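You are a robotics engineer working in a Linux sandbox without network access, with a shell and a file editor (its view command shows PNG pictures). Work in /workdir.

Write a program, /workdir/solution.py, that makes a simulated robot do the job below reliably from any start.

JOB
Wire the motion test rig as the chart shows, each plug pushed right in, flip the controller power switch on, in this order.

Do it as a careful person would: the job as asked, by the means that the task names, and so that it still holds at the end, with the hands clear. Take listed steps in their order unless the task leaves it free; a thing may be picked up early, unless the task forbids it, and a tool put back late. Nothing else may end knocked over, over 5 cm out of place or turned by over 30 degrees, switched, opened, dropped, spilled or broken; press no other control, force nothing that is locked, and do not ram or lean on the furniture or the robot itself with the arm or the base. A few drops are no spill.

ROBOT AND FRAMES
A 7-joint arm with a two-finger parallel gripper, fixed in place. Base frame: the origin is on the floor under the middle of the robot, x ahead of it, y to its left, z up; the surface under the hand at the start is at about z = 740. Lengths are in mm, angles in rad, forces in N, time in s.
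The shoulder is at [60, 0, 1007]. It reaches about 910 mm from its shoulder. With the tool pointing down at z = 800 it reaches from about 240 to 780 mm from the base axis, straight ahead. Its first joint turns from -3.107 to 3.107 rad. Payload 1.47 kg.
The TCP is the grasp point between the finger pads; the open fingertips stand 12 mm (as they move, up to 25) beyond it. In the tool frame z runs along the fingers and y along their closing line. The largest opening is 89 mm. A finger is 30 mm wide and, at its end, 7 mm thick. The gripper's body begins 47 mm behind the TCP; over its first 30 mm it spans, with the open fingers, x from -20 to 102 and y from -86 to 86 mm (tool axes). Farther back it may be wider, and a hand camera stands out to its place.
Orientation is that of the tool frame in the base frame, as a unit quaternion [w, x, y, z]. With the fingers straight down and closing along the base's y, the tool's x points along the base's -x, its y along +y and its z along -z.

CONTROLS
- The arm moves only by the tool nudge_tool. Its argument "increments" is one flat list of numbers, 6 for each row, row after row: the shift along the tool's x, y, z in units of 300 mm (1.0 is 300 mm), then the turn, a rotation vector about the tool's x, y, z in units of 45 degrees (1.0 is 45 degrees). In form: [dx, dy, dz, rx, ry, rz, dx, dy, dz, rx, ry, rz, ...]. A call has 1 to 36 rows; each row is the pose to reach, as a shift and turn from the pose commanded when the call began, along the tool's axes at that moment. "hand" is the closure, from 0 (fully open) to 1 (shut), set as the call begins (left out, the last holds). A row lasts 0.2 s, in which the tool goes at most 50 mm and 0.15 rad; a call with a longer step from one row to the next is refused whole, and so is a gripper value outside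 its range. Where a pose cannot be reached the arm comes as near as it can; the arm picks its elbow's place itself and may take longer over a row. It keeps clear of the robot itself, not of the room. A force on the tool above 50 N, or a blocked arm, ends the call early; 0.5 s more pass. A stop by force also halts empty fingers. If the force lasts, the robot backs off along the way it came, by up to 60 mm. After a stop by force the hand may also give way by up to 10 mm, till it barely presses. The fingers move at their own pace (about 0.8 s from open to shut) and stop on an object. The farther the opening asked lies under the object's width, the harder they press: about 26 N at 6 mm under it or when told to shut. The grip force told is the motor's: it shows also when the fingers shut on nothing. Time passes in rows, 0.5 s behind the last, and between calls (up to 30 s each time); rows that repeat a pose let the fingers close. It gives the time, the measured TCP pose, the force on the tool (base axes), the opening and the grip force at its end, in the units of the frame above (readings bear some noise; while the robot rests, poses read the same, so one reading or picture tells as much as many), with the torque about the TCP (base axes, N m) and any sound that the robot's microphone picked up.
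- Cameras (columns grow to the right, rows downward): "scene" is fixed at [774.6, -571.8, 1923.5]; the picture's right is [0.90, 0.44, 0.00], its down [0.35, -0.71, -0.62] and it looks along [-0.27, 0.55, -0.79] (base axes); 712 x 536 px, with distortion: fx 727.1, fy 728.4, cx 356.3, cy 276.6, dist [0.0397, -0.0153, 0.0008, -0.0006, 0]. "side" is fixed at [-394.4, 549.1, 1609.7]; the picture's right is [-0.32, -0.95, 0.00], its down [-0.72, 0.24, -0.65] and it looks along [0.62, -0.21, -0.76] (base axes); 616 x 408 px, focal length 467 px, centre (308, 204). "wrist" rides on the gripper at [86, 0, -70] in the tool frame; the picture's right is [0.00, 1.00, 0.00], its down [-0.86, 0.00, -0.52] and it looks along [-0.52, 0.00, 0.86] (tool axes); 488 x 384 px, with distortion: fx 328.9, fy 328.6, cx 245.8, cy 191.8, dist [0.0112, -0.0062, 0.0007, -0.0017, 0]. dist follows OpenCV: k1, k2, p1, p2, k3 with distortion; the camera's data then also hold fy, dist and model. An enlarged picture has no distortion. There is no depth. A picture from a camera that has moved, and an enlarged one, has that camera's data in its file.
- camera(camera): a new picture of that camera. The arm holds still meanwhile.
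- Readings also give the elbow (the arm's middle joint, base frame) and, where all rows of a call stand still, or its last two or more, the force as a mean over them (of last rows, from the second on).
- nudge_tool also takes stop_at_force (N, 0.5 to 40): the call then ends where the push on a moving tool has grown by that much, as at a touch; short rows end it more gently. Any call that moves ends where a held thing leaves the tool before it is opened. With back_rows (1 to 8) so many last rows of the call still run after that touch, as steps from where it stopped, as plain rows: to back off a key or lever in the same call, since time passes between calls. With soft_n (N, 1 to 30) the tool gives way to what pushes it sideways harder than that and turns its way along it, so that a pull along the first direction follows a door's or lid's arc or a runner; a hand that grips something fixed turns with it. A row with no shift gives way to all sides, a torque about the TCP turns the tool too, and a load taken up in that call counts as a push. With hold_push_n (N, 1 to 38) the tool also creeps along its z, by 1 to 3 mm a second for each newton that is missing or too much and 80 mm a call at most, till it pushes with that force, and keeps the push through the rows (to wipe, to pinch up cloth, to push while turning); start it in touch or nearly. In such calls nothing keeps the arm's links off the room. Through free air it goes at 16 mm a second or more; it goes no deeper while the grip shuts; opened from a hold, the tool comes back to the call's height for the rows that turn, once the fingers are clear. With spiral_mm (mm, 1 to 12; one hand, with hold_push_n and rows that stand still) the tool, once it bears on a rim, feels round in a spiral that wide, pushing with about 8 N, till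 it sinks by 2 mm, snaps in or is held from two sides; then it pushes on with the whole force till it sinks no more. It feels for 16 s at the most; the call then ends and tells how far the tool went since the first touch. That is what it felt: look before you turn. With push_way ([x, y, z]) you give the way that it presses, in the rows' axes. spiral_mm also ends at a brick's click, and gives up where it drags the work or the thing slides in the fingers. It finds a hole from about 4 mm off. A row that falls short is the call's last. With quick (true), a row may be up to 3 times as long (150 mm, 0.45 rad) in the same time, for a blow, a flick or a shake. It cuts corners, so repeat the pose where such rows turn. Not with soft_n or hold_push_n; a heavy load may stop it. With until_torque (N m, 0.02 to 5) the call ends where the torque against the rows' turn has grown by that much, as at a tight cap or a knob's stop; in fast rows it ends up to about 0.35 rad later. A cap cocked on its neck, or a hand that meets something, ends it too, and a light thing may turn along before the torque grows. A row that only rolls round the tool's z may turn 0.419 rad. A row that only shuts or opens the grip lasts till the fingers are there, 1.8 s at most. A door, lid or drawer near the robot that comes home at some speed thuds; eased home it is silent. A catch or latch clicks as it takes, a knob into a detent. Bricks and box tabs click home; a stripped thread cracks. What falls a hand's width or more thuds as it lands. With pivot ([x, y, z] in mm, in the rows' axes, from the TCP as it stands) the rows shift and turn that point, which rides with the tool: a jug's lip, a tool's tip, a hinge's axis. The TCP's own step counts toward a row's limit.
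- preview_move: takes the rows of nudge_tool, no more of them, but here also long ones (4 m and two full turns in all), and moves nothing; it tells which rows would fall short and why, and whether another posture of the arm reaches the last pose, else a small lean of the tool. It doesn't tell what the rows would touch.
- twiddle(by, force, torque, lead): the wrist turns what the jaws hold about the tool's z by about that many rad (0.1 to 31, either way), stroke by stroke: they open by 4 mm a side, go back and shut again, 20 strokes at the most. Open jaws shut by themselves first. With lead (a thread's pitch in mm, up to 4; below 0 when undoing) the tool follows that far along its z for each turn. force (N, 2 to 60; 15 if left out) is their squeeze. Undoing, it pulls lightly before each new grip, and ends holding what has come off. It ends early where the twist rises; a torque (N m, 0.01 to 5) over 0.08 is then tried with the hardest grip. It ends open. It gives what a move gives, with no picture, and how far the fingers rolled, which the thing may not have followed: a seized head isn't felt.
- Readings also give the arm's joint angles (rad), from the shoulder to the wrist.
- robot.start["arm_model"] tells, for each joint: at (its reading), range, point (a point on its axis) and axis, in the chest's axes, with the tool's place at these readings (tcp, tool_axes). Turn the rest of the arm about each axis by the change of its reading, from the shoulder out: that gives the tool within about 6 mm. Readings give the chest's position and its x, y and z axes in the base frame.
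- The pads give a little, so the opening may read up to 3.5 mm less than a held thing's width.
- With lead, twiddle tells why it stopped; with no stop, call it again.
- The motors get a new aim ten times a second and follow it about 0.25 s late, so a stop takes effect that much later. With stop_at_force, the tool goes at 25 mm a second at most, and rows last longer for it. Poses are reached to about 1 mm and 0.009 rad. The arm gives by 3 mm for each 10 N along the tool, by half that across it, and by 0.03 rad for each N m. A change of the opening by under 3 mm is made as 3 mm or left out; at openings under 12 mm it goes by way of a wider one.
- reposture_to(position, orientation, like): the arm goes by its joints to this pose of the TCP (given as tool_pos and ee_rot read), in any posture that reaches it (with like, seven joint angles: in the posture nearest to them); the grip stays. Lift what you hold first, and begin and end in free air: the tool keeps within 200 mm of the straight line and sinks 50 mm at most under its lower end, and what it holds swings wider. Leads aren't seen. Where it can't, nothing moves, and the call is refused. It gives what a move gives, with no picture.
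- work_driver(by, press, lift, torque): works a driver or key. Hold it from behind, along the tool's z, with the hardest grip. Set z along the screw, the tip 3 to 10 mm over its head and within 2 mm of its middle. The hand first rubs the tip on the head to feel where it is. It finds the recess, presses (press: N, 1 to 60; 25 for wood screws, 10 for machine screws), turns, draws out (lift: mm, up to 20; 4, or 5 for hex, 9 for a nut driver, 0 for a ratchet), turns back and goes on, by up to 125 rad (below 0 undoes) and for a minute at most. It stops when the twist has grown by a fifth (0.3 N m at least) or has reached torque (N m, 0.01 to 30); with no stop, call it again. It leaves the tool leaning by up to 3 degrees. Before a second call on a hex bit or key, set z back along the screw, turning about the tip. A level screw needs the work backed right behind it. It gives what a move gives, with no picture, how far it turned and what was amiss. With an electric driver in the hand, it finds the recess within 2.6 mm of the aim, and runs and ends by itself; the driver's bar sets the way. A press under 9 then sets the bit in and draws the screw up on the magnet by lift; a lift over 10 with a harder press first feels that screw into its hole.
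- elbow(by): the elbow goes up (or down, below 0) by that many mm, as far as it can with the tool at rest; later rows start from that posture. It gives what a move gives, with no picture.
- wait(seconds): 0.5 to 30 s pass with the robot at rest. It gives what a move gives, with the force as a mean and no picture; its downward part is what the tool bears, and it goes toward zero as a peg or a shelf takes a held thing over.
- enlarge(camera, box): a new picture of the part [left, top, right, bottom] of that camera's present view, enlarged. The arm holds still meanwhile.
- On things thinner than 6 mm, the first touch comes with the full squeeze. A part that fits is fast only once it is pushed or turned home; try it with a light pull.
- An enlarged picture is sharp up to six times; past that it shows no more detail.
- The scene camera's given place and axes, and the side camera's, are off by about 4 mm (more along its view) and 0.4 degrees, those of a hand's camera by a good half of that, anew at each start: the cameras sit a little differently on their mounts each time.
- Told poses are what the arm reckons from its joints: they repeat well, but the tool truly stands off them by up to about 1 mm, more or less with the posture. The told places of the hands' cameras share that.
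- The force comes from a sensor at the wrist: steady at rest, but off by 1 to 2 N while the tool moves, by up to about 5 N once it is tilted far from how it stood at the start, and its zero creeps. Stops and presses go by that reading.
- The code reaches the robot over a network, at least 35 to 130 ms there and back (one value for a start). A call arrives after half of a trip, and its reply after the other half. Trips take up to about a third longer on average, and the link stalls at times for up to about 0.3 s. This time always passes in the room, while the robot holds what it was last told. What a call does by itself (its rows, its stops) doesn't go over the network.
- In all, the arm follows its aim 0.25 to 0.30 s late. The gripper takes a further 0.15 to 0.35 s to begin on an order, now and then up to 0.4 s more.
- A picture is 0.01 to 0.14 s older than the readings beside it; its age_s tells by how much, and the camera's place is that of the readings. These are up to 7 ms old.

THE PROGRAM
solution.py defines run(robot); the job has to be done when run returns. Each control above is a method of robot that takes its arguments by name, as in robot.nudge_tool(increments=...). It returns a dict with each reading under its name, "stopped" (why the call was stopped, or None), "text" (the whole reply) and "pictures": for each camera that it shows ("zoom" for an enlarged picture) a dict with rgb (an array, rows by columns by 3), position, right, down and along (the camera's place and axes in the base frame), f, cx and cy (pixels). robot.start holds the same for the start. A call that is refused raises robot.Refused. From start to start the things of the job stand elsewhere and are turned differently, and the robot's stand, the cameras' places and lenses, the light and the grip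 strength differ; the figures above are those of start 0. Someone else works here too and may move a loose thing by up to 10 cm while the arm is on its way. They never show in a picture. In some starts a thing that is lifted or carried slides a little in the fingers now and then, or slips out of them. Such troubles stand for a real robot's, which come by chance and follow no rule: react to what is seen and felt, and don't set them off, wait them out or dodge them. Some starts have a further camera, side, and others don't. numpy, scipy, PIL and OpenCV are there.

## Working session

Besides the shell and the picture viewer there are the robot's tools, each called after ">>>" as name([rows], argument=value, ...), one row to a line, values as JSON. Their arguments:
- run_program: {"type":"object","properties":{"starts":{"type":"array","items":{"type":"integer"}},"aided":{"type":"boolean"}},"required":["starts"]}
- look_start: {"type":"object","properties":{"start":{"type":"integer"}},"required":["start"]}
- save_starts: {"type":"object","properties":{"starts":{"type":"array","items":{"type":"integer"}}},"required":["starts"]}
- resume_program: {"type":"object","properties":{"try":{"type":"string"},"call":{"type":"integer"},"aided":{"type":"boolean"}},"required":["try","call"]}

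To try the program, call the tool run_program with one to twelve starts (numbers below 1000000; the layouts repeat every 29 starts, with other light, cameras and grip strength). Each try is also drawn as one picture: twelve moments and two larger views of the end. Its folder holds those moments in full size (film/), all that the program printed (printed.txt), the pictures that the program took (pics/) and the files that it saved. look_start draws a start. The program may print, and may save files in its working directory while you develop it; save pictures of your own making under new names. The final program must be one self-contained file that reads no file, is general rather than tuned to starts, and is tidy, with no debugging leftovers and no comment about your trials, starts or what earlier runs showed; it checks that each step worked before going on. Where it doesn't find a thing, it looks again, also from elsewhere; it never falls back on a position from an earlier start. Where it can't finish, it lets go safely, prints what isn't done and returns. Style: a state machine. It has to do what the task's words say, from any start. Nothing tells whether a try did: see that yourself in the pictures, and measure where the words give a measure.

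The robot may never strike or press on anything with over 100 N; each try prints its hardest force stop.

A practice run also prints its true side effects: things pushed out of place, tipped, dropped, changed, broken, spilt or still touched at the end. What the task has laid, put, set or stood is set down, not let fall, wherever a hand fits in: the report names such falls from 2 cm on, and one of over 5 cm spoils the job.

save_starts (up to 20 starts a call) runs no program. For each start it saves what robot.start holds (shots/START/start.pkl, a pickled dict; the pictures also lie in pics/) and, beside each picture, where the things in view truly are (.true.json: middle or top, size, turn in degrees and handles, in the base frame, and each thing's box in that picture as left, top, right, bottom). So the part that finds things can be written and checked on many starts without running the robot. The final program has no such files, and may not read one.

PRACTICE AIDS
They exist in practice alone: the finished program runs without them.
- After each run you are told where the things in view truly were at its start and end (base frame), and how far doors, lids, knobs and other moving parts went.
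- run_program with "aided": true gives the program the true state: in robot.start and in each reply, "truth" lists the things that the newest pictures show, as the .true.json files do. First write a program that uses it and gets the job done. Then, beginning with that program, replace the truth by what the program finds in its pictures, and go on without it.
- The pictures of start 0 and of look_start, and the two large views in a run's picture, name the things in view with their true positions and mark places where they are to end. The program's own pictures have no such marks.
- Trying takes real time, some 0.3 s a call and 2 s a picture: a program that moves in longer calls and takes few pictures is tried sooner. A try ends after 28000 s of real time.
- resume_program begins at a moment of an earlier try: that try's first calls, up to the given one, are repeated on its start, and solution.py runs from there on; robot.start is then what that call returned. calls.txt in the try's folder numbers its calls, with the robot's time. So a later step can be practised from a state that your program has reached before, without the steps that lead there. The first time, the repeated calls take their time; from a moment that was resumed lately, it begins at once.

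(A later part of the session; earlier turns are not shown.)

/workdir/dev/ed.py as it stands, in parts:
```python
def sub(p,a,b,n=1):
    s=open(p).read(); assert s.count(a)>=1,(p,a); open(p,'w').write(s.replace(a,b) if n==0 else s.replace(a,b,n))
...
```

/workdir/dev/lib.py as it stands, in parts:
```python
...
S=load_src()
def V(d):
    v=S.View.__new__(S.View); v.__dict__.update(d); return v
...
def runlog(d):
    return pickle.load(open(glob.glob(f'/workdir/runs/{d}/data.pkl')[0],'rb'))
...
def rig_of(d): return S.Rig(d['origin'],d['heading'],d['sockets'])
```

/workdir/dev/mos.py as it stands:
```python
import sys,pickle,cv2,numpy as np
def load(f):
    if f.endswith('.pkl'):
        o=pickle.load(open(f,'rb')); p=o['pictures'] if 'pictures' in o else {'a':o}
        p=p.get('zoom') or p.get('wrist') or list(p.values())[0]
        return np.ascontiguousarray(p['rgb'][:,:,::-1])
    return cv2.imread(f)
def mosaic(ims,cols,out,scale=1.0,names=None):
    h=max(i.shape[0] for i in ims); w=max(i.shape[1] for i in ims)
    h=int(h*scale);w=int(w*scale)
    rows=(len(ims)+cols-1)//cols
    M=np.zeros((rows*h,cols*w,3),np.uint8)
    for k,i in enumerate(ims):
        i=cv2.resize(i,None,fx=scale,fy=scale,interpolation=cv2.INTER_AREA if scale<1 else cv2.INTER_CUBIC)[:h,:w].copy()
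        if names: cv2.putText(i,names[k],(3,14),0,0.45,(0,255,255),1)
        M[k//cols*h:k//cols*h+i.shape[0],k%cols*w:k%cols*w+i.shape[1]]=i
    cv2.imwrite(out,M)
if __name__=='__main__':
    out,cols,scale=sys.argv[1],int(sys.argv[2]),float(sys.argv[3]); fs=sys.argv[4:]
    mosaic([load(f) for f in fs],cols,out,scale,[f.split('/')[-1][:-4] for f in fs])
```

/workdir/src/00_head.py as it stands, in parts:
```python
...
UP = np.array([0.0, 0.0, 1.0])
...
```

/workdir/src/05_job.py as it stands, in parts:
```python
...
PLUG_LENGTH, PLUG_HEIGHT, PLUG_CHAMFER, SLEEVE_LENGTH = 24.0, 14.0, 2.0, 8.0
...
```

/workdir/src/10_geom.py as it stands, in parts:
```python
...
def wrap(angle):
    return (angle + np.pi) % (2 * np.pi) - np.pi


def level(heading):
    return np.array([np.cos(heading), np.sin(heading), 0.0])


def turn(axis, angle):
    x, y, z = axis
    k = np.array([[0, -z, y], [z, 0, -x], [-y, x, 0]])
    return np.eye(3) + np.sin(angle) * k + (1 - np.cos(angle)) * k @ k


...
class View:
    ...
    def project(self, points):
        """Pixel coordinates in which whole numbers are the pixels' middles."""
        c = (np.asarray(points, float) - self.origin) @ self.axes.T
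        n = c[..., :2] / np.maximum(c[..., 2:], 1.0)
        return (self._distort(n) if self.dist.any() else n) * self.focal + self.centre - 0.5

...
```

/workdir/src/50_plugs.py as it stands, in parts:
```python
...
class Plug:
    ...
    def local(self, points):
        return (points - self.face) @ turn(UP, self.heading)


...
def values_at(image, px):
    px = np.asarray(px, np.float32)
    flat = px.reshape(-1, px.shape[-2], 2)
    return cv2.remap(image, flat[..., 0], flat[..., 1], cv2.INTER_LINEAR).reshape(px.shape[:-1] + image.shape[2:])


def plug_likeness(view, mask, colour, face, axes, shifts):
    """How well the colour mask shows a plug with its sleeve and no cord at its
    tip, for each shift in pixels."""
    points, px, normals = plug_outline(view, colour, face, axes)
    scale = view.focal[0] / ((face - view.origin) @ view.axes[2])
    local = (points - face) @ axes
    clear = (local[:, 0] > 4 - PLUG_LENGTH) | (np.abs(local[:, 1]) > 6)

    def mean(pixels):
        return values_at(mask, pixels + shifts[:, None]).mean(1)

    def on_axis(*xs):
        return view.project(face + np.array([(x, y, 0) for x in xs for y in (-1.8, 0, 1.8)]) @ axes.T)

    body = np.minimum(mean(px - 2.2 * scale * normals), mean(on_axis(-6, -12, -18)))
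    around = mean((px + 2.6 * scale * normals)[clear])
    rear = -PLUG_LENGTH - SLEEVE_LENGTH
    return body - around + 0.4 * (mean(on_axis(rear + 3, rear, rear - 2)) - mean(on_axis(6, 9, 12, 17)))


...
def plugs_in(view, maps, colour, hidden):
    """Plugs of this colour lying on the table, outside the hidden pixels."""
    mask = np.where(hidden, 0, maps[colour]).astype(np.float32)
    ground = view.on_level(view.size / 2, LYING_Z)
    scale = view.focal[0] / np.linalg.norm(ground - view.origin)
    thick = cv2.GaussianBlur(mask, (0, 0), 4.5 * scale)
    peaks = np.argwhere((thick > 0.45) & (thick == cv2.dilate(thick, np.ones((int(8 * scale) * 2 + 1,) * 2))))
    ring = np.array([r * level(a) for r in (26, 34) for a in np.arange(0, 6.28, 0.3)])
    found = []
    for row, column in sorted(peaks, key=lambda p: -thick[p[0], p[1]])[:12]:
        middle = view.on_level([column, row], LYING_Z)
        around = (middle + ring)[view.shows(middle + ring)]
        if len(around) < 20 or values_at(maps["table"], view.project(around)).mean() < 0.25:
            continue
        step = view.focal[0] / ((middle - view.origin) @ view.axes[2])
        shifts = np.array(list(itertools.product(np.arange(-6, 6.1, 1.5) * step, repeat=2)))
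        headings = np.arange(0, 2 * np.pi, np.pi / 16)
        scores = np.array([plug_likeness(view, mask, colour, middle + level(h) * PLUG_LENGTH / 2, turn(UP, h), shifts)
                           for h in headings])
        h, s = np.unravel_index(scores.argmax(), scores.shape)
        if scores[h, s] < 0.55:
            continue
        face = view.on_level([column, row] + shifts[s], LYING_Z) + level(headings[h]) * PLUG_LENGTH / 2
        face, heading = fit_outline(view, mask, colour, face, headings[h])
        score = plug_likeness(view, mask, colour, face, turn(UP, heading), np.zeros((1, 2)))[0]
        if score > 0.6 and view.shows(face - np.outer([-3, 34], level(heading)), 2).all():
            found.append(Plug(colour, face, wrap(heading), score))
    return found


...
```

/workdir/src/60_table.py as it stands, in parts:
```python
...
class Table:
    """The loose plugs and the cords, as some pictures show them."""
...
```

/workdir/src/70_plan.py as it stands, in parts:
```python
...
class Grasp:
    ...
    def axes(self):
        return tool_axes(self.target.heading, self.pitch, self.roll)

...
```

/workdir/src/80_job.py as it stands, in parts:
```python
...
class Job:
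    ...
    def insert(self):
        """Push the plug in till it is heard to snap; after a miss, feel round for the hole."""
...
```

```bash
cd /workdir; cat src/70_plan.py; cat dev/trace.py dev/mk.sh dev/sum.sh dev/h1.py
```

```text
# ---------------------------------------------------------------- planning

CARRY_Z = SOCKET_Z + 13.0
CARRY_V = -85.0
CORD_SPAN = 320.0    # how far a cord reaches without strain
SLIDES = (30, 50, 75, 100, 130)
FINGERTIPS = (-PAD_HALF - 2, PAD_HALF + 2), (-1, PAD_THICKNESS + 2)    # the room that they need, shut
PITCHES = (0.0, 0.12, 0.22, 0.34)
WAYS_TO_GRASP = (    # opening, setback, lift, cost
    (26, 5, 1.8, 0.0), (21, 5, 1.8, 0.3), (21, 11, 1.8, 0.9), (21, -7, 1.8, 0.6),
    (24, 5, 6.0, 1.5), (21, 11, 6.0, 2.4), (21, -7, 6.0, 1.8))


@dataclass
class Grasp:
    """How the hand comes down on a plug or a cord."""
    target: Plug
    pitch: float
    roll: float
    opening: float
    setback: float    # of the pads behind the plug's face
    lift: float       # of the fingertips over the table
    cost: float = 0.0

    @property
    def axes(self):
        return tool_axes(self.target.heading, self.pitch, self.roll)

    @property
    def upward(self):
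        return turn(level(self.target.heading), self.roll) @ UP

    @property
    def position(self):
        axes, outer = self.axes, self.opening / 2 + PAD_THICKNESS
        position = self.target.face - level(self.target.heading) * self.setback - axes @ [PAD_HALF, 0, FINGER_REACH]
        lowest = position[2] + min(axes[2] @ [-PAD_HALF, y, FINGER_REACH] for y in (-outer, outer))
        return position + self.upward * (TABLE_Z + self.lift - lowest) / self.upward[2]


def hold_of(grasp, position):
    return Hold((grasp.target.face - position) @ grasp.axes * [1, 0, 1], grasp.pitch)


def can_insert(kin, rig, socket, hold, margin=0.0):
    position, axes = hold.pose(rig.sockets[socket] + margin * level(rig.heading), rig.heading)
    return (gap_to(BLOCKS, rig.local(position + hand_points(14) @ axes.T)) > 0.3
            and kin.posture(position + 5 * level(rig.heading), axes) is not None)


def cords_in_way(table, grasp):
    """The area of cord that the fingers would land on, pinch or shut in."""
    plug, half = grasp.target, PLUG_WIDTH[grasp.target.colour] / 2
    along, outer = (-grasp.setback - 2 * PAD_HALF - 1, -grasp.setback + 1), grasp.opening / 2 + PAD_THICKNESS + 1
    raised = (table.cords_at(plug, along, (-1, half + 2), raised=True)
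              + table.cords_at(plug, along, (half + 2, outer - 3), raised=True) / 3)
    if grasp.lift > 2 * CORD_RADIUS:
        return raised
    return (raised + table.cords_at(plug, along, (half + 1, half + 9), plug.colour)
            + table.cords_at(plug, along, (half + 9, outer)))


def fits(kin, table, grasp, ignore=None):
    return (table.clearance(grasp.position, grasp.axes, grasp.opening, ignore) > 1
            and kin.posture(grasp.position, grasp.axes) is not None)


def plan_grasp(kin, table, plug, socket, boldness=0):
    """The best way to take this plug, or None; the bolder, the more cord may be in the way.
    A grasp that cannot go on to the socket costs more, as the plug has to be laid down again."""
    away = -np.sign(np.sin(plug.heading - table.rig.heading))
    rolls = away * np.array([0.0, 0.1, -0.1, 0.2, -0.2, 0.28, 0.36, 0.44, 0.5])
    grasps = []
    for pitch, (opening, setback, lift, cost) in itertools.product(PITCHES, WAYS_TO_GRASP):
        upright = Grasp(plug, pitch, 0.0, opening, setback, lift)
        direct = can_insert(kin, table.rig, socket, hold_of(upright, upright.position), margin=2.5)
        cords = cords_in_way(table, upright)
        if cords <= 20 + 50 * boldness:
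            cost += 2 * pitch + 2.5 * (not direct) + max(cords - 20, 0) / 25
            grasps += [Grasp(plug, pitch, roll, max(opening, 21 + 5 * abs(roll)), setback, lift - abs(roll),
                             cost + 4 * abs(roll))
                       for roll in rolls if pitch + abs(roll) < (0.23 if lift > 2 * CORD_RADIUS else 0.63)]
    return next((grasp for grasp in sorted(grasps, key=lambda g: g.cost) if fits(kin, table, grasp, plug)), None)


def awkwardness(kin, table, spot, plug):
    """How bad a place on the table is for this plug."""
    u, v, _ = table.rig.local(spot.middle)
    others = [np.linalg.norm(other.middle - spot.middle) for other in table.plugs if other is not plug]
    return (min(table.cords_at(spot, (-45, 15), (-1, 28), plug.colour), 150)
            + 0.5 * min(table.cords_at(spot, (-60, 30), (-1, 42), plug.colour), 100)
            + 3 * max(0, v + 105) + 5 * max(0, -225 - v) + 4 * max(0, 60 - min(others, default=60))
            + 3 * max(0, np.linalg.norm((spot.middle - kin.shoulder)[:2]) - 640))


def overstretch(table, socket, point, length):
    """By how much a point is too far from the lead's plugged-in end for this length of cord."""
    if other_end(socket) not in table.filled:
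        return 0.0
    anchor = table.rig.sockets[other_end(socket)] - 45 * level(table.rig.heading)
    return max(0.0, np.linalg.norm((point - anchor)[:2]) - length)


def presses_on_plug(table, plug):
    """Ways to bear on the plug's top with the shut fingertips."""
    for quarter in range(4):
        long, wide = (PAD_HALF, PAD_THICKNESS)[::-1 if quarter % 2 else 1]
        ends = [s * (long + reach) for s in (-1, 1) for reach in (-3, 1, 4)]
        for x, y in itertools.product([0] + ends, (0, wide - 2, 2 - wide)):
            spot = Plug(plug.colour, plug.middle + turn(UP, plug.heading) @ [x, y, 0],
                        plug.heading + quarter * np.pi / 2)
            if table.cords_at(spot, *FINGERTIPS, raised=True) <= 12:
                cost = 4 * max(0, abs(x) - long + 10) + 2 * abs(y)
                yield Grasp(spot, 0.0, 0.0, 0, -PAD_HALF, PLUG_HEIGHT - 3, cost), 0


def presses_on_cord(table, plug):
    """Ways to bear on the plug's cord, each with the length from there to the plug."""
    for count, place in list(enumerate(table.trace(plug)))[2:40:2]:
        span = 32 + count * TRACE_STEP
        for aside, half_turn in itertools.product((0, 4, -4), (0, np.pi)):
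            spot = Plug(plug.colour, place.face + aside * level(place.heading + np.pi / 2), place.heading + half_turn)
            if place.score and table.cords_at(spot, *FINGERTIPS, raised=True) <= 12:
                cost = 60 + 0.3 * span + 5 * abs(aside) + 2 * table.cords_at(spot, *FINGERTIPS, plug.colour)
                yield Grasp(spot, 0.0, 0.0, 0, -PAD_HALF, 1.5, cost), span


def slid(plug, press, span, shift):
    """Where the plug comes to lie, or None if its cord would only be straightened."""
    if not span:
        return Plug(plug.colour, plug.face + shift, plug.heading)
    goal = press.target.face + shift
    trail = plug.middle - goal
    if np.linalg.norm(trail) < span + 15:
        return None
    return Plug(plug.colour, goal + (span + PLUG_LENGTH / 2) * unit(trail), np.arctan2(trail[1], trail[0]))


def plan_slide(kin, table, plug, socket, earlier):
    """Where to bear on the plug or its cord and by how much to slide it, in
    another way than the earlier ones; or None."""
    presses, options = [], []
    for kind, count in ((presses_on_plug, 6 if plug.score > 0.8 else 0), (presses_on_cord, 24)):
        ranked = sorted(kind(table, plug), key=lambda p: p[0].cost + 3 * abs(kin.spin(plug.face, p[0].axes)))
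        presses += itertools.islice((p for p in ranked if fits(kin, table, p[0], None if p[1] else plug)), count)
    for (press, span), heading, length in itertools.product(presses, np.arange(0, 6.28, np.pi / 8), SLIDES):
        shift = length * level(heading)
        after, goal = slid(plug, press, span, shift), press.target.face + shift
        if after is None or not -262 < table.rig.local(goal)[1] < -70:
            continue
        track = np.array([plug.middle, after.middle])
        bumped = sum(distance_to_path(other.middle, track) < min(26, np.linalg.norm(other.middle - plug.middle) - 1)
                     for other in table.plugs if other is not plug)
        swept = table.cords_at(Plug(plug.colour, press.target.face, heading), (0, length + 15), (-1, 16), plug.colour)
        repeated = sum(np.linalg.norm(old.position - press.position) < 20 and unit(way) @ unit(shift) > 0.6
                       for old, way in earlier)
        options.append((press.cost + 0.5 * length + 0.4 * swept + 150 * (bumped + repeated)
                        + awkwardness(kin, table, after, plug)
                        + 10 * overstretch(table, socket, goal, CORD_SPAN - 40 - span), press, shift))
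    for _, press, shift in sorted(options, key=lambda option: option[0]):
        track = press.position + 3 * UP + np.outer(np.linspace(0, 1, 7), shift)
        if (all(table.clearance(point, press.axes, 0, plug) > 1 for point in track)
                and kin.posture(track[-1], press.axes) is not None):
            return press, shift
    return None


def free_spot(kin, table, plug, hold, socket):
    """Where on the table the held plug can be laid down and taken again easily."""
    rig, best, best_cost = table.rig, plug, np.inf
    u = rig.local(plug.face)[0]
    for du, v in itertools.product(range(-120, 121, 20), range(-220, -90, 15)):
        spot = Plug(plug.colour, rig.world([u + du, v, LYING_Z]), plug.heading)
        cost = (awkwardness(kin, table, spot, plug) + 0.5 * np.linalg.norm(spot.face - plug.face)
                + 0.2 * np.linalg.norm(spot.face - rig.sockets[socket])
                + 10 * overstretch(table, socket, spot.face, CORD_SPAN - 30))
        if cost < best_cost:
            pose = hold.pose(spot.face, spot.heading)
            if table.clearance(*pose, 26, plug) > 1 and kin.posture(*pose) is not None:
                best, best_cost = spot, cost
    return best


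def other_end(socket):
    return next(name for name, _ in CHART[SOCKET_COLOUR[socket]] if name != socket)


def pairings(table):
    """Loose plugs with the sockets they should go to: a lead's left end to its
    left socket, so that the cord does not cross itself.  A plug that was not
    seen is looked for where its cord ends."""
    rig, pairs = table.rig, []
    for colour in CHART:
        sockets, plugs = table.open_sockets(colour), table.plugs_of(colour)
        known = plugs or [Plug(colour, rig.sockets[name], rig.heading)
                          for name, _ in CHART[colour] if name not in sockets]
        if known and len(plugs) < len(sockets):
            plugs += [Plug(colour, end.face - 30 * level(end.heading), end.heading + np.pi, 0.0)
                      for end in table.trace(known[0])[-1:]]
        pairs += zip(sorted(plugs, key=lambda plug: rig.local(plug.middle)[0]), sockets)
    return pairs


def distance_to_path(point, path):
    a, run = path[:-1], np.diff(path, axis=0)
    k = np.clip(((point - a) * run).sum(1) / ((run ** 2).sum(1) + 1e-9), 0, 1)
    return np.linalg.norm(a + k[:, None] * run - point, axis=1).min()


def crosses(first, second):
    def side(a, b, c):
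        return (b[0] - a[0]) * (c[1] - a[1]) > (b[1] - a[1]) * (c[0] - a[0])

    return any(side(a, b, c) != side(a, b, d) and side(c, d, a) != side(c, d, b)
               for a, b in zip(first, first[1:]) for c, d in zip(second, second[1:]))


class Forecast:
    """A rough idea, in u and v, of how the cords will come to lie: for finding
    the order in which the leads hamper each other least."""

    def __init__(self, table, pairs):
        self.rig, self.filled = table.rig, frozenset(table.filled)
        self.lying = {name: self.rig.local(plug.middle)[:2] for plug, name in pairs}
        self.hampers, self.least = functools.cache(self.hampers), functools.cache(self.least)

    def anchor(self, socket):
        """Where a socket's cord comes down to the table."""
        return np.array([self.rig.u_of(socket), -100.0])

    def place(self, socket, anchored):
        """Where this socket's plug lies; plugging in its other end may draw it along."""
        place, anchor = self.lying[socket], self.anchor(other_end(socket))
        if not anchored or other_end(socket) in self.filled:
            return place
        return anchor + unit(place - anchor) * min(np.linalg.norm(place - anchor), CORD_SPAN - 40)

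    def cord(self, colour, done):
        """A lead's path, with these of its sockets filled."""
        if len(done) == 2:
            b, a = sorted(map(self.rig.u_of, done))
            return np.array([(a, 0), (a - 10, -80), (a - 30, -145), (a - 60, -155), (b + 10, -115), (b, -60), (b, 0)])
        return np.array([point for name in done for point in (self.anchor(name) * [1, 0], self.anchor(name))]
                        + [self.place(name, bool(done)) for name, _ in CHART[colour]
                           if name in self.lying and name not in done])

    def hampers(self, socket, anchored, colour, done):
        """How much a lead with these sockets filled hampers taking a plug to its socket."""
        own, far, place = SOCKET_COLOUR[socket], other_end(socket), self.place(socket, anchored)
        drawn = [self.lying[far], self.place(far, True)] if far in self.lying and not anchored else []
        in_way = np.interp(place[1], [-125, -90, -60], [0, 3, 8]) * sum(
            np.exp(-((place[0] - self.rig.u_of(name)) / 42) ** 4) for name in done)
        if colour == own and drawn:
            slack = max(0, 230 - np.linalg.norm(drawn[1] - self.anchor(socket)))
            return np.linalg.norm(drawn[1] - drawn[0]) / 250 + slack / np.interp(drawn[1][1], [-110, -60], [100, 33])
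        if colour == own or not done:
            return in_way
        other, goal = self.cord(colour, done), self.anchor(socket) * [1, 0.7]
        covers = 2.5 * np.exp(-(distance_to_path(place, other[1:]) / 25) ** 2) if len(other) > 2 else 0.0
        cords = self.cord(own, self.filled & {far}), self.cord(own, [far] * anchored)
        hooks = any(crosses(other, cord) for cord in cords) and crosses(other, [place, goal])
        drag = distance_to_path(goal, other)
        return (in_way + covers + 2 * crosses(other, drawn)
                + (5 + drag / 25 if hooks else 0.3) * (len(done) == 1) + (1 + drag / 70) * (hooks and len(done) == 2))

    def cost(self, socket, filled):
        """The hindrance now and later if this socket is filled next."""
        return self.least(filled | {socket}) + sum(
            self.hampers(socket, other_end(socket) in filled, colour, filled.intersection(dict(ends)))
            for colour, ends in CHART.items())

    def least(self, filled):
        return min((self.cost(socket, filled) for socket in self.lying if socket not in filled), default=0.0)


# ---- development tracing
import pickle, traceback
_LOG=[]; _DATA=[]; _N=[0]
def _p(*a):
    s=' '.join(str(x) for x in a); _LOG.append(s)
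def _r(x,n=1): return np.round(np.asarray(x,float),n).tolist()
class _Spy:
    def __init__(s,robot): s._r=robot; s.start=robot.start; s.Refused=robot.Refused
    def __getattr__(s,name):
        f=getattr(s._r,name)
        def g(**k):
            _N[0]+=1; r=f(**k)
            if name in('nudge_tool','reposture_to'):
                heard=[l for l in r['text'].split('\n') if 'heard' in l or 'first touch' in l]
                if r['stopped'] or heard: _p('     #%d'%_N[0],'STOP' if r['stopped'] else '',(r['stopped'] or '')[:70],' '.join(heard)[:200],'F',_r(r['ft_force']),'z',r['tool_pos'][2],'w',r['gripper_width'])
            if 'truth' in r: _Spy.truth=r['truth']
            return r
        return g
_Spy.truth=None
_fit=fit_held
def fit_held(view,colour,g):
    r=_fit(view,colour,g); _DATA.append(('held',_N[0],dict(view.__dict__),colour,g.face,g.pitch))
    _p('     held #%d'%_N[0],_r(g.face),'d',_r(r[0].face-g.face),'roll',round(r[0].roll,2),'pitch',round(g.pitch,2),'d',round(r[0].pitch-g.pitch,3),'q',round(r[1],2),'w',view.opening); return r
_ti=Table.__init__
def _tinit(s,views,rig,filled,*a):
    _ti(s,views,rig,filled,*a); _DATA.append(('table',_N[0],[dict(v.__dict__) for v in views],dict(rig.__dict__),list(filled),_Spy.truth))
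    _p('     table #%d'%_N[0],' '.join('%s(%d,%d,%d|%.2f)'%(p.colour[0],*rig.local(p.middle)[:2],np.degrees(wrap(p.heading-rig.heading)),p.score) for p in sorted(s.plugs,key=lambda p:p.colour)))
Table.__init__=_tinit
_ph=Arm.press
def _push(s,way,force,rows,**k):
    j=_Spy.job; g=j.gap() if j.hold else 0; n=s.snaps; _ph(s,way,force,rows,**k); P,R=s.measured()
    if j.hold: _p('     push',force,'spiral' if 'spiral_mm' in k else 'soft','from',_r(g),s.snaps>n,'face-socket',_r(j.rig.axes@(P+R@j.hold.face-j.rig.sockets[j.socket])),'F',_r(j.rig.axes@s.force),'w',s.opening,'tilt',_r(rotvec(R@tool_axes(j.rig.heading,j.hold.pitch).T)@j.rig.axes.T,3))
Arm.press=_push
_gs=gap_at_socket
def gap_at_socket(view,rig,socket):
    r=_gs(view,rig,socket); _DATA.append(('gap',_N[0],dict(view.__dict__),dict(rig.__dict__),socket)); _p('     gap #%d'%_N[0],socket,r); return r
_ps=plan_slide
def plan_slide(kin,table,plug,socket,*a):
    r=_ps(kin,table,plug,socket,*a); _p('     slideplan',r and (_r(table.rig.local(plug.middle)[:2],0),'plug' if r[0].lift>5 else 'cord',_r(table.rig.local(r[0].target.face)[:2],0),'by',_r((table.rig.axes@r[1])[:2],0))); return r
_de=Job.descend
def _desc(s,g):
    r=_de(s,g)
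    if not r: _p('     descend failed, off',_r(s.arm.position-g.position),'joints',_r(s.arm.joints,2))
    return r
Job.descend=_desc
def _make(spy):
    job=Job(spy); return job,job.find_rig
def _snap(job,tag,view=None):
    _DATA.append(('pic',_N[0]+(view is None),dict((view or job.arm.look()).__dict__))); _p('     pic #%d'%_N[0],tag)
def run(robot):
    job,state=_make(_Spy(robot)); names=[]; _Spy.job=job
    try:
        while state is not None:
            n=state.__name__; x=''; names.append(n)
            if n=='aim': x=(job.plug.colour,job.socket,round(float(job.plug.score),2))
            if n=='grip': g=job.grasp; x=dict(p=g.pitch,r=round(float(g.roll),2),o=g.opening,s=g.setback,l=g.lift,c=round(float(g.cost),1))
            if n=='lift': x=job.arm.opening
            _p('#%d %.0fs'%(_N[0],job.arm.reply['time']),n,x)
            state=state()
    except Exception:
        _p(traceback.format_exc()); print(traceback.format_exc()[-600:])
    open('log.txt','w').write('\n'.join(_LOG)+'\n'); pickle.dump(_DATA,open('data.pkl','wb'))
    C=Counter(names); print(int(job.arm.reply['time']),{k:C[k] for k in C if k in('survey','tug','lay_aside','let_go','insert','slide','reseat')},dict(job.failures))
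#!/bin/bash
cd /workdir; cat src/*.py | sed 's/^        print(f"{self.plug.colour} plug is in.*$//' > solution.py; cat dev/trace.py >> solution.py; python3 -m py_compile solution.py
#!/bin/bash
# sum.sh RUN... -> one line per pick
for d in "$@"; do echo "== $d"; python3 - "$d" <<'P'
import sys,re,numpy as np
out=''
for l in open(f'/workdir/runs/{sys.argv[1]}/log.txt'):
    m=re.match(r"#(\d+) (\d+)s (\w+) ?(.*)",l)
    if m:
        n,t,s,x=m.groups()
        if s=='aim': x=eval(x); out+=f"\n#{n} {x[1].replace('controller ','')}"+('' if x[2]>1 else f'({x[2]})')
        elif s=='grip': g=eval(x); out+='' if g['c']<.5 else ' g(%s)'%','.join(f'{k}{float(v):g}' for k,v in g.items() if (k,v) not in(('p',0),('r',0),('s',5),('l',1.8),('o',26)))
        elif s=='lift': out+=f' w{x}'
        elif s in('tug','slide','lay_aside','let_go','reseat'): out+=f' #{n}:{s}'
        elif s in('inspect','flip_switch','finish'): out+=f'\n#{n} {t}s {s}'
    elif 'held #' in l:
        q=float(l.split()[-3]); d=float(l.split()[-5]); out+=(f' q{q}' if q<.62 else '')+(f' dp{d}' if abs(d)>.1 else '')
    elif ' push 3' in l:
        m=re.search(r"push \d+ (\w+) from (\S+) (True|False) face-socket \[(.*?), (.*?),",l); out+=' '+('S' if m[1]=='spiral' else '')+m[2]+('ok' if m[3]=='True' else f'F[{m[4]},{m[5]}]')
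    elif 'slideplan' in l or 'tugplan' in l: out+=' '+re.sub(r"\.0|[' ]",'',l.split('plan')[1].strip())
    elif 'descend failed' in l: out+=' DF'
    elif ' gap #' in l: out+=' '+l.split()[-1]
    elif 'Error' in l: out+='\n'+l
print(re.sub(r'ok\n#\d+ ','ok | ',out.strip()))
P
done
import sys,time; sys.path.insert(0,'/workdir/dev')
from lib import *
ims=[]
for a in sys.argv[1:]:
    d,ns=a.split(':')
    for e in runlog(d):
        if e[0]=='held' and (ns=='' or str(e[1]) in ns.split(',')):
            v=V(e[2]); t=time.time(); h,q=S.fit_held(v,e[3],S.Hold(e[4],e[5])); print(d[4:],e[1],e[3],(h.face-e[4]).round(1),'dp %.2f roll %.2f q %.2f w %.1f %.1fs'%(h.pitch-e[5],h.roll,q,v.opening,time.time()-t))
            im=gam(v); P,R=v.tool; dots(im,v.project(P+(h.face+S.plug_edges(e[3])[0]@S.tool_axes(0,h.pitch,h.roll))@R.T),(0,255,255)); ims.append(im[:,90:400])
mosaic(ims,6,'/workdir/view/a.png',1.0)
```

```bash
cd /workdir; ls runs | tail -8; grep -n -B22 -A14 'held #135' runs/022_start60/log.txt | cut -c1-260; cat dev/lib.py dev/show.py; nproc; free -g
```

```text
018_start29
019_start31
020_start31
021_start31
022_start58
022_start60
022_start61
022_start66
42-#85 156s carry 
43-     #87 STOP stopped in row 12: the force on the tool changed by as much as was ask  F [4.0, -0.3, -0.4] z 812.5 w 15.2
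44-#87 163s let_go 
45-     #88 STOP stopped in row 11: the force on the tool changed by as much as was ask  F [3.3, 0.3, 1.2] z 781.7 w 15.2
46-#91 170s survey 
47-     table #99 g(451,-184,83|1.26) g(89,-227,-97|1.24) r(121,-91,-14|1.37) r(410,-214,107|1.33) w(-224,-54,-87|1.27) w(137,-86,-83|0.82) y(-376,-172,-109|1.35) y(-38,-48,61|1.25)
48-#99 180s choose 
49-#99 180s aim ('white', 'controller STOP', 0.82)
50-     table #101 r(124,-90,-12|1.38) w(128,-75,-62|0.86)
51-#101 184s slide 
52-     slideplan ([128.0, -76.0], 'plug', [147.0, -80.0], 'by', [69.0, -29.0])
53-     #108 STOP stopped in row 13: the force on the tool changed by as much as was ask  F [-0.2, 0.1, 0.5] z 778.0 w 0.0
54-     #110 STOP stopped in row 4: the force on the tool changed by as much as was aske  F [-0.6, 1.2, 3.3] z 778.0 w 0.0
55-#112 204s survey 
56-     table #121 g(451,-184,83|1.27) g(89,-227,-96|1.24) r(410,-214,108|1.34) r(122,-91,-8|1.32) w(-224,-54,-88|1.27) w(142,-88,-83|0.96) y(-377,-172,-110|1.37) y(-38,-48,61|1.26)
57-#121 216s choose 
58-#121 216s aim ('white', 'controller STOP', 0.96)
59-     table #123 r(124,-90,-11|1.37) w(144,-87,-84|1.02)
60-#123 220s grip {'p': 0.0, 'r': 0.0, 'o': 21, 's': 11, 'l': np.float64(1.8), 'c': 0.7}
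61-#131 234s lift 13.9
62-#132 236s carry 
63-#134 244s check_hold 
64:     held #135 [25.6, -0.0, 19.8] d [1.8, -0.1, 0.9] pitch 0.0 d -0.006 q 0.59 w 13.9
65-#135 244s insert 
66-     #136 STOP stopped in row 6: the force on the tool changed by as much as was aske  F [-1.9, -2.5, 2.4] z 803.8 w 13.9
67-#136 247s back_off 
68-#138 250s check_hold 
69-     held #139 [27.4, -0.1, 20.7] d [-0.1, -0.1, 0.0] pitch 0.0 d -0.004 q 0.59 w 13.9
70-#139 250s insert 
71-     #144 STOP stopped in row 9: the force on the tool changed by as much as was aske  F [-3.4, -3.7, 1.6] z 796.5 w 13.9
72-     #145 STOP stopped in row 3: it sank and bears again, or is held from two sides;  the tool went since the first touch: [4.6, 4.1, -0.3] F [-3.8, -4.4, 2.8] z 796.3 w 13.9
73-     push 34 spiral from 13.5 False face-socket [0.8, -11.5, -7.2] F [-0.4, -5.8, 2.8] w 13.9 tilt [0.192, -0.007, 0.004]
74-     push 38 soft from 11.5 False face-socket [0.8, -4.2, -17.9] F [1.2, -40.5, 3.6] w 13.9 tilt [0.278, -0.004, -0.007]
75-     push 2 soft from 4.2 False face-socket [0.8, -6.3, -9.0] F [-0.8, -3.3, -0.7] w 13.9 tilt [0.244, 0.003, 0.015]
76-#147 267s back_off 
77-#149 270s check_hold 
78-     held #150 [27.3, -0.2, 20.7] d [-6.6, 0.3, -8.7] pitch 0.0 d -0.478 q 0.38 w 13.9
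import glob,pickle,sys,os
sys.path.insert(0,'/workdir/dev')
from mos import mosaic
import cv2,numpy as np
def load_src():
    g={'__name__':'sol'}
    import types
    m=types.ModuleType('sol'); sys.modules['sol']=m
    for f in sorted(glob.glob('/workdir/src/*.py')): exec(compile(open(f).read(),f,'exec'),m.__dict__)
    return m
S=load_src()
def V(d):
    v=S.View.__new__(S.View); v.__dict__.update(d); return v
def data(f):
    D=pickle.load(open(f,'rb')); return {k:(V(v) if isinstance(v,dict) and 'rgb' in v else v) for k,v in D.items()}
def bgr(v): return np.ascontiguousarray(v.rgb[:,:,::-1])
def truth_rig(T):
    sw=[t for t in T if 'switch' in t['name']][0]; ax=S.unit(sw['axis']); return S.Rig(S.at_height(sw['pivot'],0),np.arctan2(ax[1],ax[0])-np.pi/2)
def mounted(f):
    D=data(f); m=S.fit_mount([D[k] for k in D if k[:2] in('sv','pl')])
    for v in D.values():
        if isinstance(v,S.View): R=v.tool[1]; v.origin=v.origin+R@m[:3]; v.axes=v.axes@S.Rotation.from_rotvec(R@m[3:]).as_matrix().T
    return D
def poly(im,px,col,closed=True): cv2.polylines(im,[(np.array(px)*16).astype(np.int32)],closed,col,1,cv2.LINE_AA,4)
def dots(im,px,col):
    for p in px: cv2.circle(im,tuple((p*16).astype(int)),10,col,-1,cv2.LINE_AA,4)
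COL={'red':(60,60,255),'green':(60,200,60),'blue':(255,120,40),'white':(255,255,255),'yellow':(0,220,240)}
def draw_table(T,k=1.3):
    im=np.full((int(460*k),int(1250*k),3),50,np.uint8); rig=T.rig
    px=lambda P:(np.array([680,110])-np.asarray(P)[...,:2])*k
    for b in T.blocks: poly(im,px([(b[0],b[2]),(b[1],b[2]),(b[1],b[3]),(b[0],b[3])]),(150,150,150))
    for c,P in T.cords.items():
        for p in px(rig.local(P)).astype(int): cv2.circle(im,tuple(p),1,tuple(int(.7*x) for x in COL[c]),-1)
    for p in T.plugs:
        poly(im,px(rig.local(p.face+np.array([(0,8,0),(14,0,0),(0,-8,0),(-24,-8,0),(-24,8,0)])@S.turn(S.UP,p.heading).T)),COL[p.colour])
        for s in T.trace(p): dots(im,px(rig.local([s.face])),(255,0,255))
    return im
def runlog(d):
    return pickle.load(open(glob.glob(f'/workdir/runs/{d}/data.pkl')[0],'rb'))
def gam(v): return (255*(bgr(v)/255.)**0.75).astype(np.uint8)
def rig_of(d): return S.Rig(d['origin'],d['heading'],d['sockets'])
import sys; sys.path.insert(0,'/workdir/dev')
from lib import *
# usage: show.py cols scale run:n,n,n[.k] ...
ims=[]
for a in sys.argv[3:]:
    d,ns=a.split(':'); L=runlog(d)
    for n in ns.split(','):
        n,_,k=n.partition('.')
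        for e in L:
            if e[1]==int(n):
                vs=e[2] if isinstance(e[2],list) else [e[2]]
                for v in ([vs[int(k)]] if k else vs):
                    im=gam(V(v)); cv2.putText(im,f'{d[4:]} #{n}',(4,14),0,0.5,(0,255,255),1); ims.append(im)
mosaic(ims,int(sys.argv[1]),'/workdir/view/a.png',float(sys.argv[2]))
2
               total        used        free      shared  buff/cache   available
Mem:               3           0           3           0           0           3
Swap:              0           0           0
```

```bash
cd /workdir; python3 dev/show.py 3 1.2 022_start60:101,123,135
```

```text
(no output)
```

View /workdir/view/a.png

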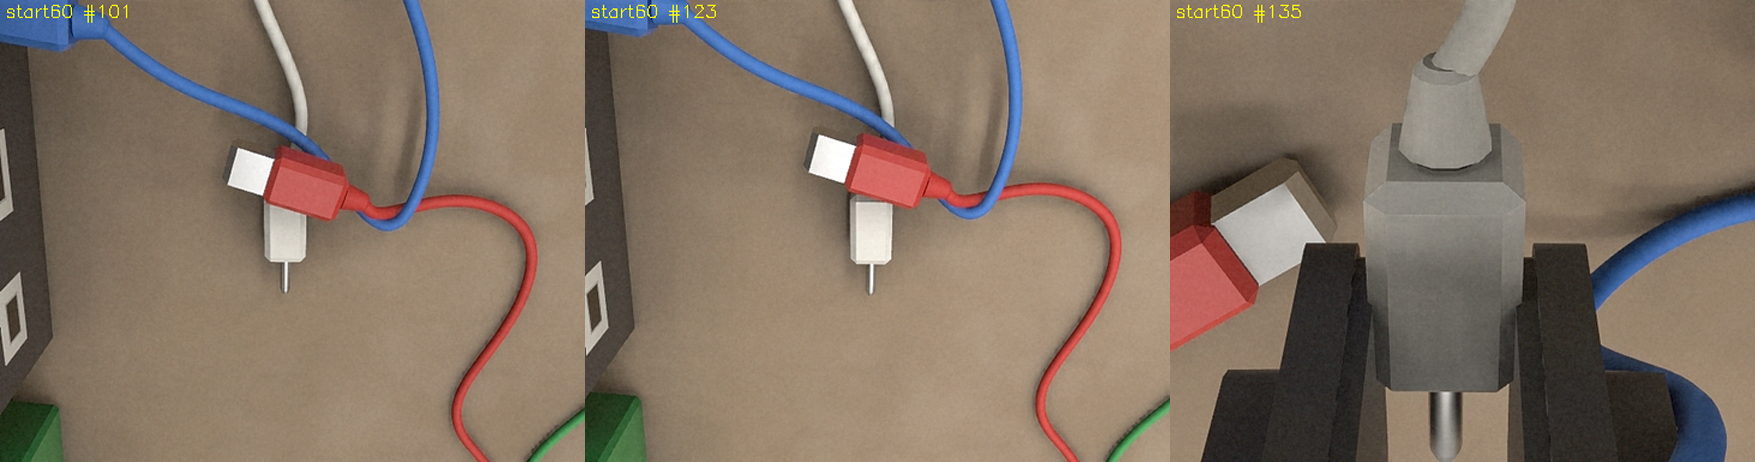

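```bash
cd /workdir; cat dev/ed.py; cp -r src old/src6; cat > dev/t2.py <<'E'
import sys,time; sys.path.insert(0,'/workdir/dev')
from lib import *
out={}
for d in sys.argv[2:]:
    for k,e in enumerate([e for e in runlog(d) if e[0]=='table']):
        if k%3 and not (d.endswith('60') and e[1]<130): continue
        rig=rig_of(e[3]); T=S.Table([V(v) for v in e[2]],rig,e[4])
        out[d,e[1]]=[(p.colour,*rig.local(p.middle)[:2],np.degrees(S.wrap(p.heading-rig.heading)),p.score) for p in T.plugs]
pickle.dump(out,open(sys.argv[1],'wb'))
E
time python3 dev/t2.py /tmp/a.pkl 022_start58 022_start60 022_start61 022_start66
```

```text
def sub(p,a,b,n=1):
    s=open(p).read(); assert s.count(a)>=1,(p,a); open(p,'w').write(s.replace(a,b) if n==0 else s.replace(a,b,n))
def cut(p,a,b,new):
    s=open(p).read(); i=s.index(a); j=s.index(b,i) if b else len(s); open(p,'w').write(s[:i]+new+s[j:])
real	0m37.694s
user	0m36.581s
sys	0m0.988s
```

```bash
cd /workdir; python3 - <<'E'
import sys; sys.path.insert(0,'dev')
from ed import *
p='src/50_plugs.py'
sub(p,'''def plug_likeness(view, mask, colour, face, axes, shifts):
    """How well the colour mask shows a plug with its sleeve and no cord at its
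    tip, for each shift in pixels."""''','''def plug_likeness(view, mask, bare, colour, face, axes, shifts):
    """How well the colour mask shows a plug with no cord at its tip and a sleeve,
    not bare table, behind it; for each shift in pixels."""''')
sub(p,'''    def mean(pixels):
        return values_at(mask, pixels + shifts[:, None]).mean(1)

    def on_axis(*xs):
        return view.project(face + np.array([(x, y, 0) for x in xs for y in (-1.8, 0, 1.8)]) @ axes.T)
''','''    def mean(pixels, image=mask):
        return values_at(image, pixels + shifts[:, None]).mean(1)

    def on_axis(*xs, ys=(-1.8, 0, 1.8)):
        return view.project(face + np.array([(x, y, 0) for x in xs for y in ys]) @ axes.T)
''')
sub(p,'''    return body - around + 0.4 * (mean(on_axis(rear + 3, rear, rear - 2)) - mean(on_axis(6, 9, 12, 17)))
''','''    return (body - around + 0.4 * (mean(on_axis(rear + 3, rear, rear - 2)) - mean(on_axis(6, 9, 12, 17)))
            - 0.6 * mean(on_axis(rear + 5, rear + 3, ys=(-2.8, 2.8)), bare))
''')
sub(p,'''    mask = np.where(hidden, 0, maps[colour]).astype(np.float32)
    ground''','''    mask, bare = (np.where(hidden, 0, maps[name]).astype(np.float32) for name in (colour, "table"))
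    ground''')
sub(p,'''        scores = np.array([plug_likeness(view, mask, colour, middle + level(h) * PLUG_LENGTH / 2, turn(UP, h), shifts)
                           for h in headings])''','''        scores = np.array([plug_likeness(view, mask, bare, colour, middle + level(h) * PLUG_LENGTH / 2,
                                         turn(UP, h), shifts) for h in headings])''')
sub(p,"plug_likeness(view, mask, colour, face, turn(UP, heading)","plug_likeness(view, mask, bare, colour, face, turn(UP, heading)")
E
python3 dev/t2.py /tmp/b.pkl 022_start58 022_start60 022_start61 022_start66
cat > dev/cmp.py <<'E'
import pickle,numpy as np
a,b=[pickle.load(open(f,'rb')) for f in('/tmp/a.pkl','/tmp/b.pkl')]; ds=[]
f=lambda p:'%s(%d,%d,%d|%.2f)'%(p[0][0],*p[1:])
for k in a:
    B=list(b[k])
    for p in a[k]:
        q=[q for q in B if q[0]==p[0] and np.hypot(q[1]-p[1],q[2]-p[2])<15]
        if not q: print(k,'lost',f(p)); continue
        q=q[0]; B.remove(q); ds.append(q[4]-p[4])
        if abs((q[3]-p[3]+180)%360-180)>10 or abs(q[4]-p[4])>0.08: print(k,f(p),'->',f(q))
    for q in B: print(k,'new',f(q))
print(len(ds),np.percentile(ds,[1,10,50,90]))
E
python3 dev/cmp.py
```

```text
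('022_start60', 76) w(-224,-54,-85|1.23) -> w(-224,-54,-85|1.13)
('022_start60', 99) lost w(137,-86,-83|0.82)
('022_start60', 99) new w(102,-74,78|0.67)
('022_start60', 121) w(142,-88,-83|0.96) -> w(142,-88,96|0.75)
('022_start60', 123) w(144,-87,-84|1.02) -> w(144,-87,95|0.90)
('022_start60', 193) w(-239,-42,-91|1.21) -> w(-239,-42,-91|1.12)
('022_start60', 193) w(3,-153,-134|1.00) -> w(7,-153,-114|0.93)
('022_start60', 227) lost w(4,-152,-102|0.97)
('022_start60', 285) w(3,-153,-136|0.98) -> w(7,-155,-123|0.90)
('022_start60', 372) w(-247,-172,-3|1.07) -> w(-246,-172,-1|0.95)
181 [-0.11708428 -0.01416481  0.          0.        ]
```

```bash
cd /workdir; dev/sum.sh 022_start60; python3 dev/show.py 3 1.2 022_start60:193.1,227.1,285.1,372
```

```text
== 022_start60
#21 fan g(r0.2,l1.6,c0.7) w14.9 q0.57 10.9ok | FAN w13.9 9.6ok | X w14.9 #87:let_go
#99 STOP(0.82) #101:slide ([128,-76],plug,[147,-80],by,[69,-29])
#121 STOP(0.96) g(o21,s11,c0.7) w13.9 q0.59 q0.59 S13.5F[0.8,-11.5] 11.5F[0.8,-4.2] q0.38 dp-0.478 #150:lay_aside
#163 X motor g(p0.12,o24,l6,c1.7) w15.2 9.2ok | Y motor w15.2 9.4ok | X w15.2 dp0.142 8.4ok | Y w15.2 9.6ok | end stop g(r0.2,l1.6,c0.7) w14.9 q0.49 #299:lay_aside
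#313 bed probe w13.9 7.6ok | end stop g(o24,l6,c1.5) w15.5 q0.49 #358:lay_aside
#372 PROBE #374:slide ([-40,-82],cord,[-65,-116],by,[-100,-0])
#391 STOP w13.9 q0.59 10.9ok | end stop w14.5 11.4ok | PROBE(0.74) #459:slide ([-232,-100],cord,[-153,-117],by,[35,-35])
#479 PROBE(0.74) #481:slide ([-101,-144],cord,[-144,-127],by,[-53,-53])
#497 PROBE g(o24,l6,c1.5) w13.9 10.3ok | 937s inspect 1.75 1.75 1.5 1.75 2.0 2.0 2.0 2.0 2.25 2.0
#532 947s flip_switch
#542 968s finishTraceback (most recent call last):
  File "/workdir/dev/show.py", line 12, in <module>
    for v in ([vs[int(k)]] if k else vs):
               ~~^^^^^^^^
IndexError: list index out of range
```

View /workdir/view/a.png

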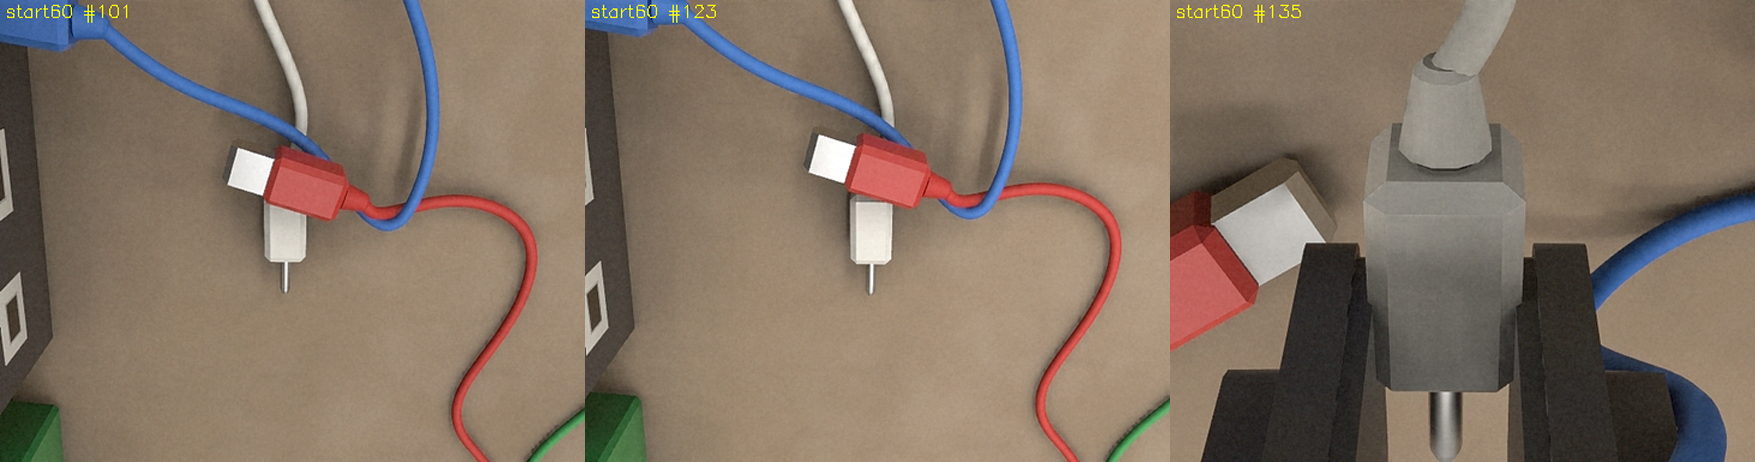

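```bash
cd /workdir; python3 dev/show.py 3 1.2 022_start60:193.1,227,285.1
```

```text
(no output)
```

View /workdir/view/a.png

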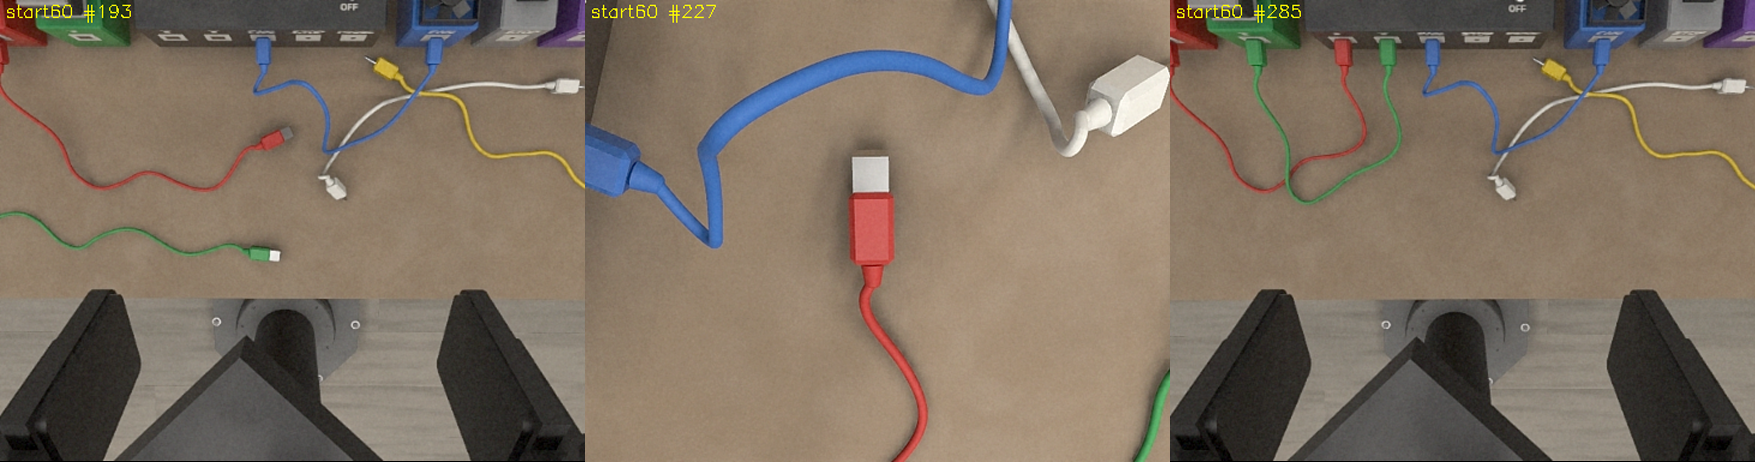

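```bash
cd /workdir; dev/mk.sh; cp -r src old/src7; df -h /workdir | tail -1; du -sh runs
```

```text
/dev/vda        252G  3.0G   79G   4% /
1.5G	runs
```

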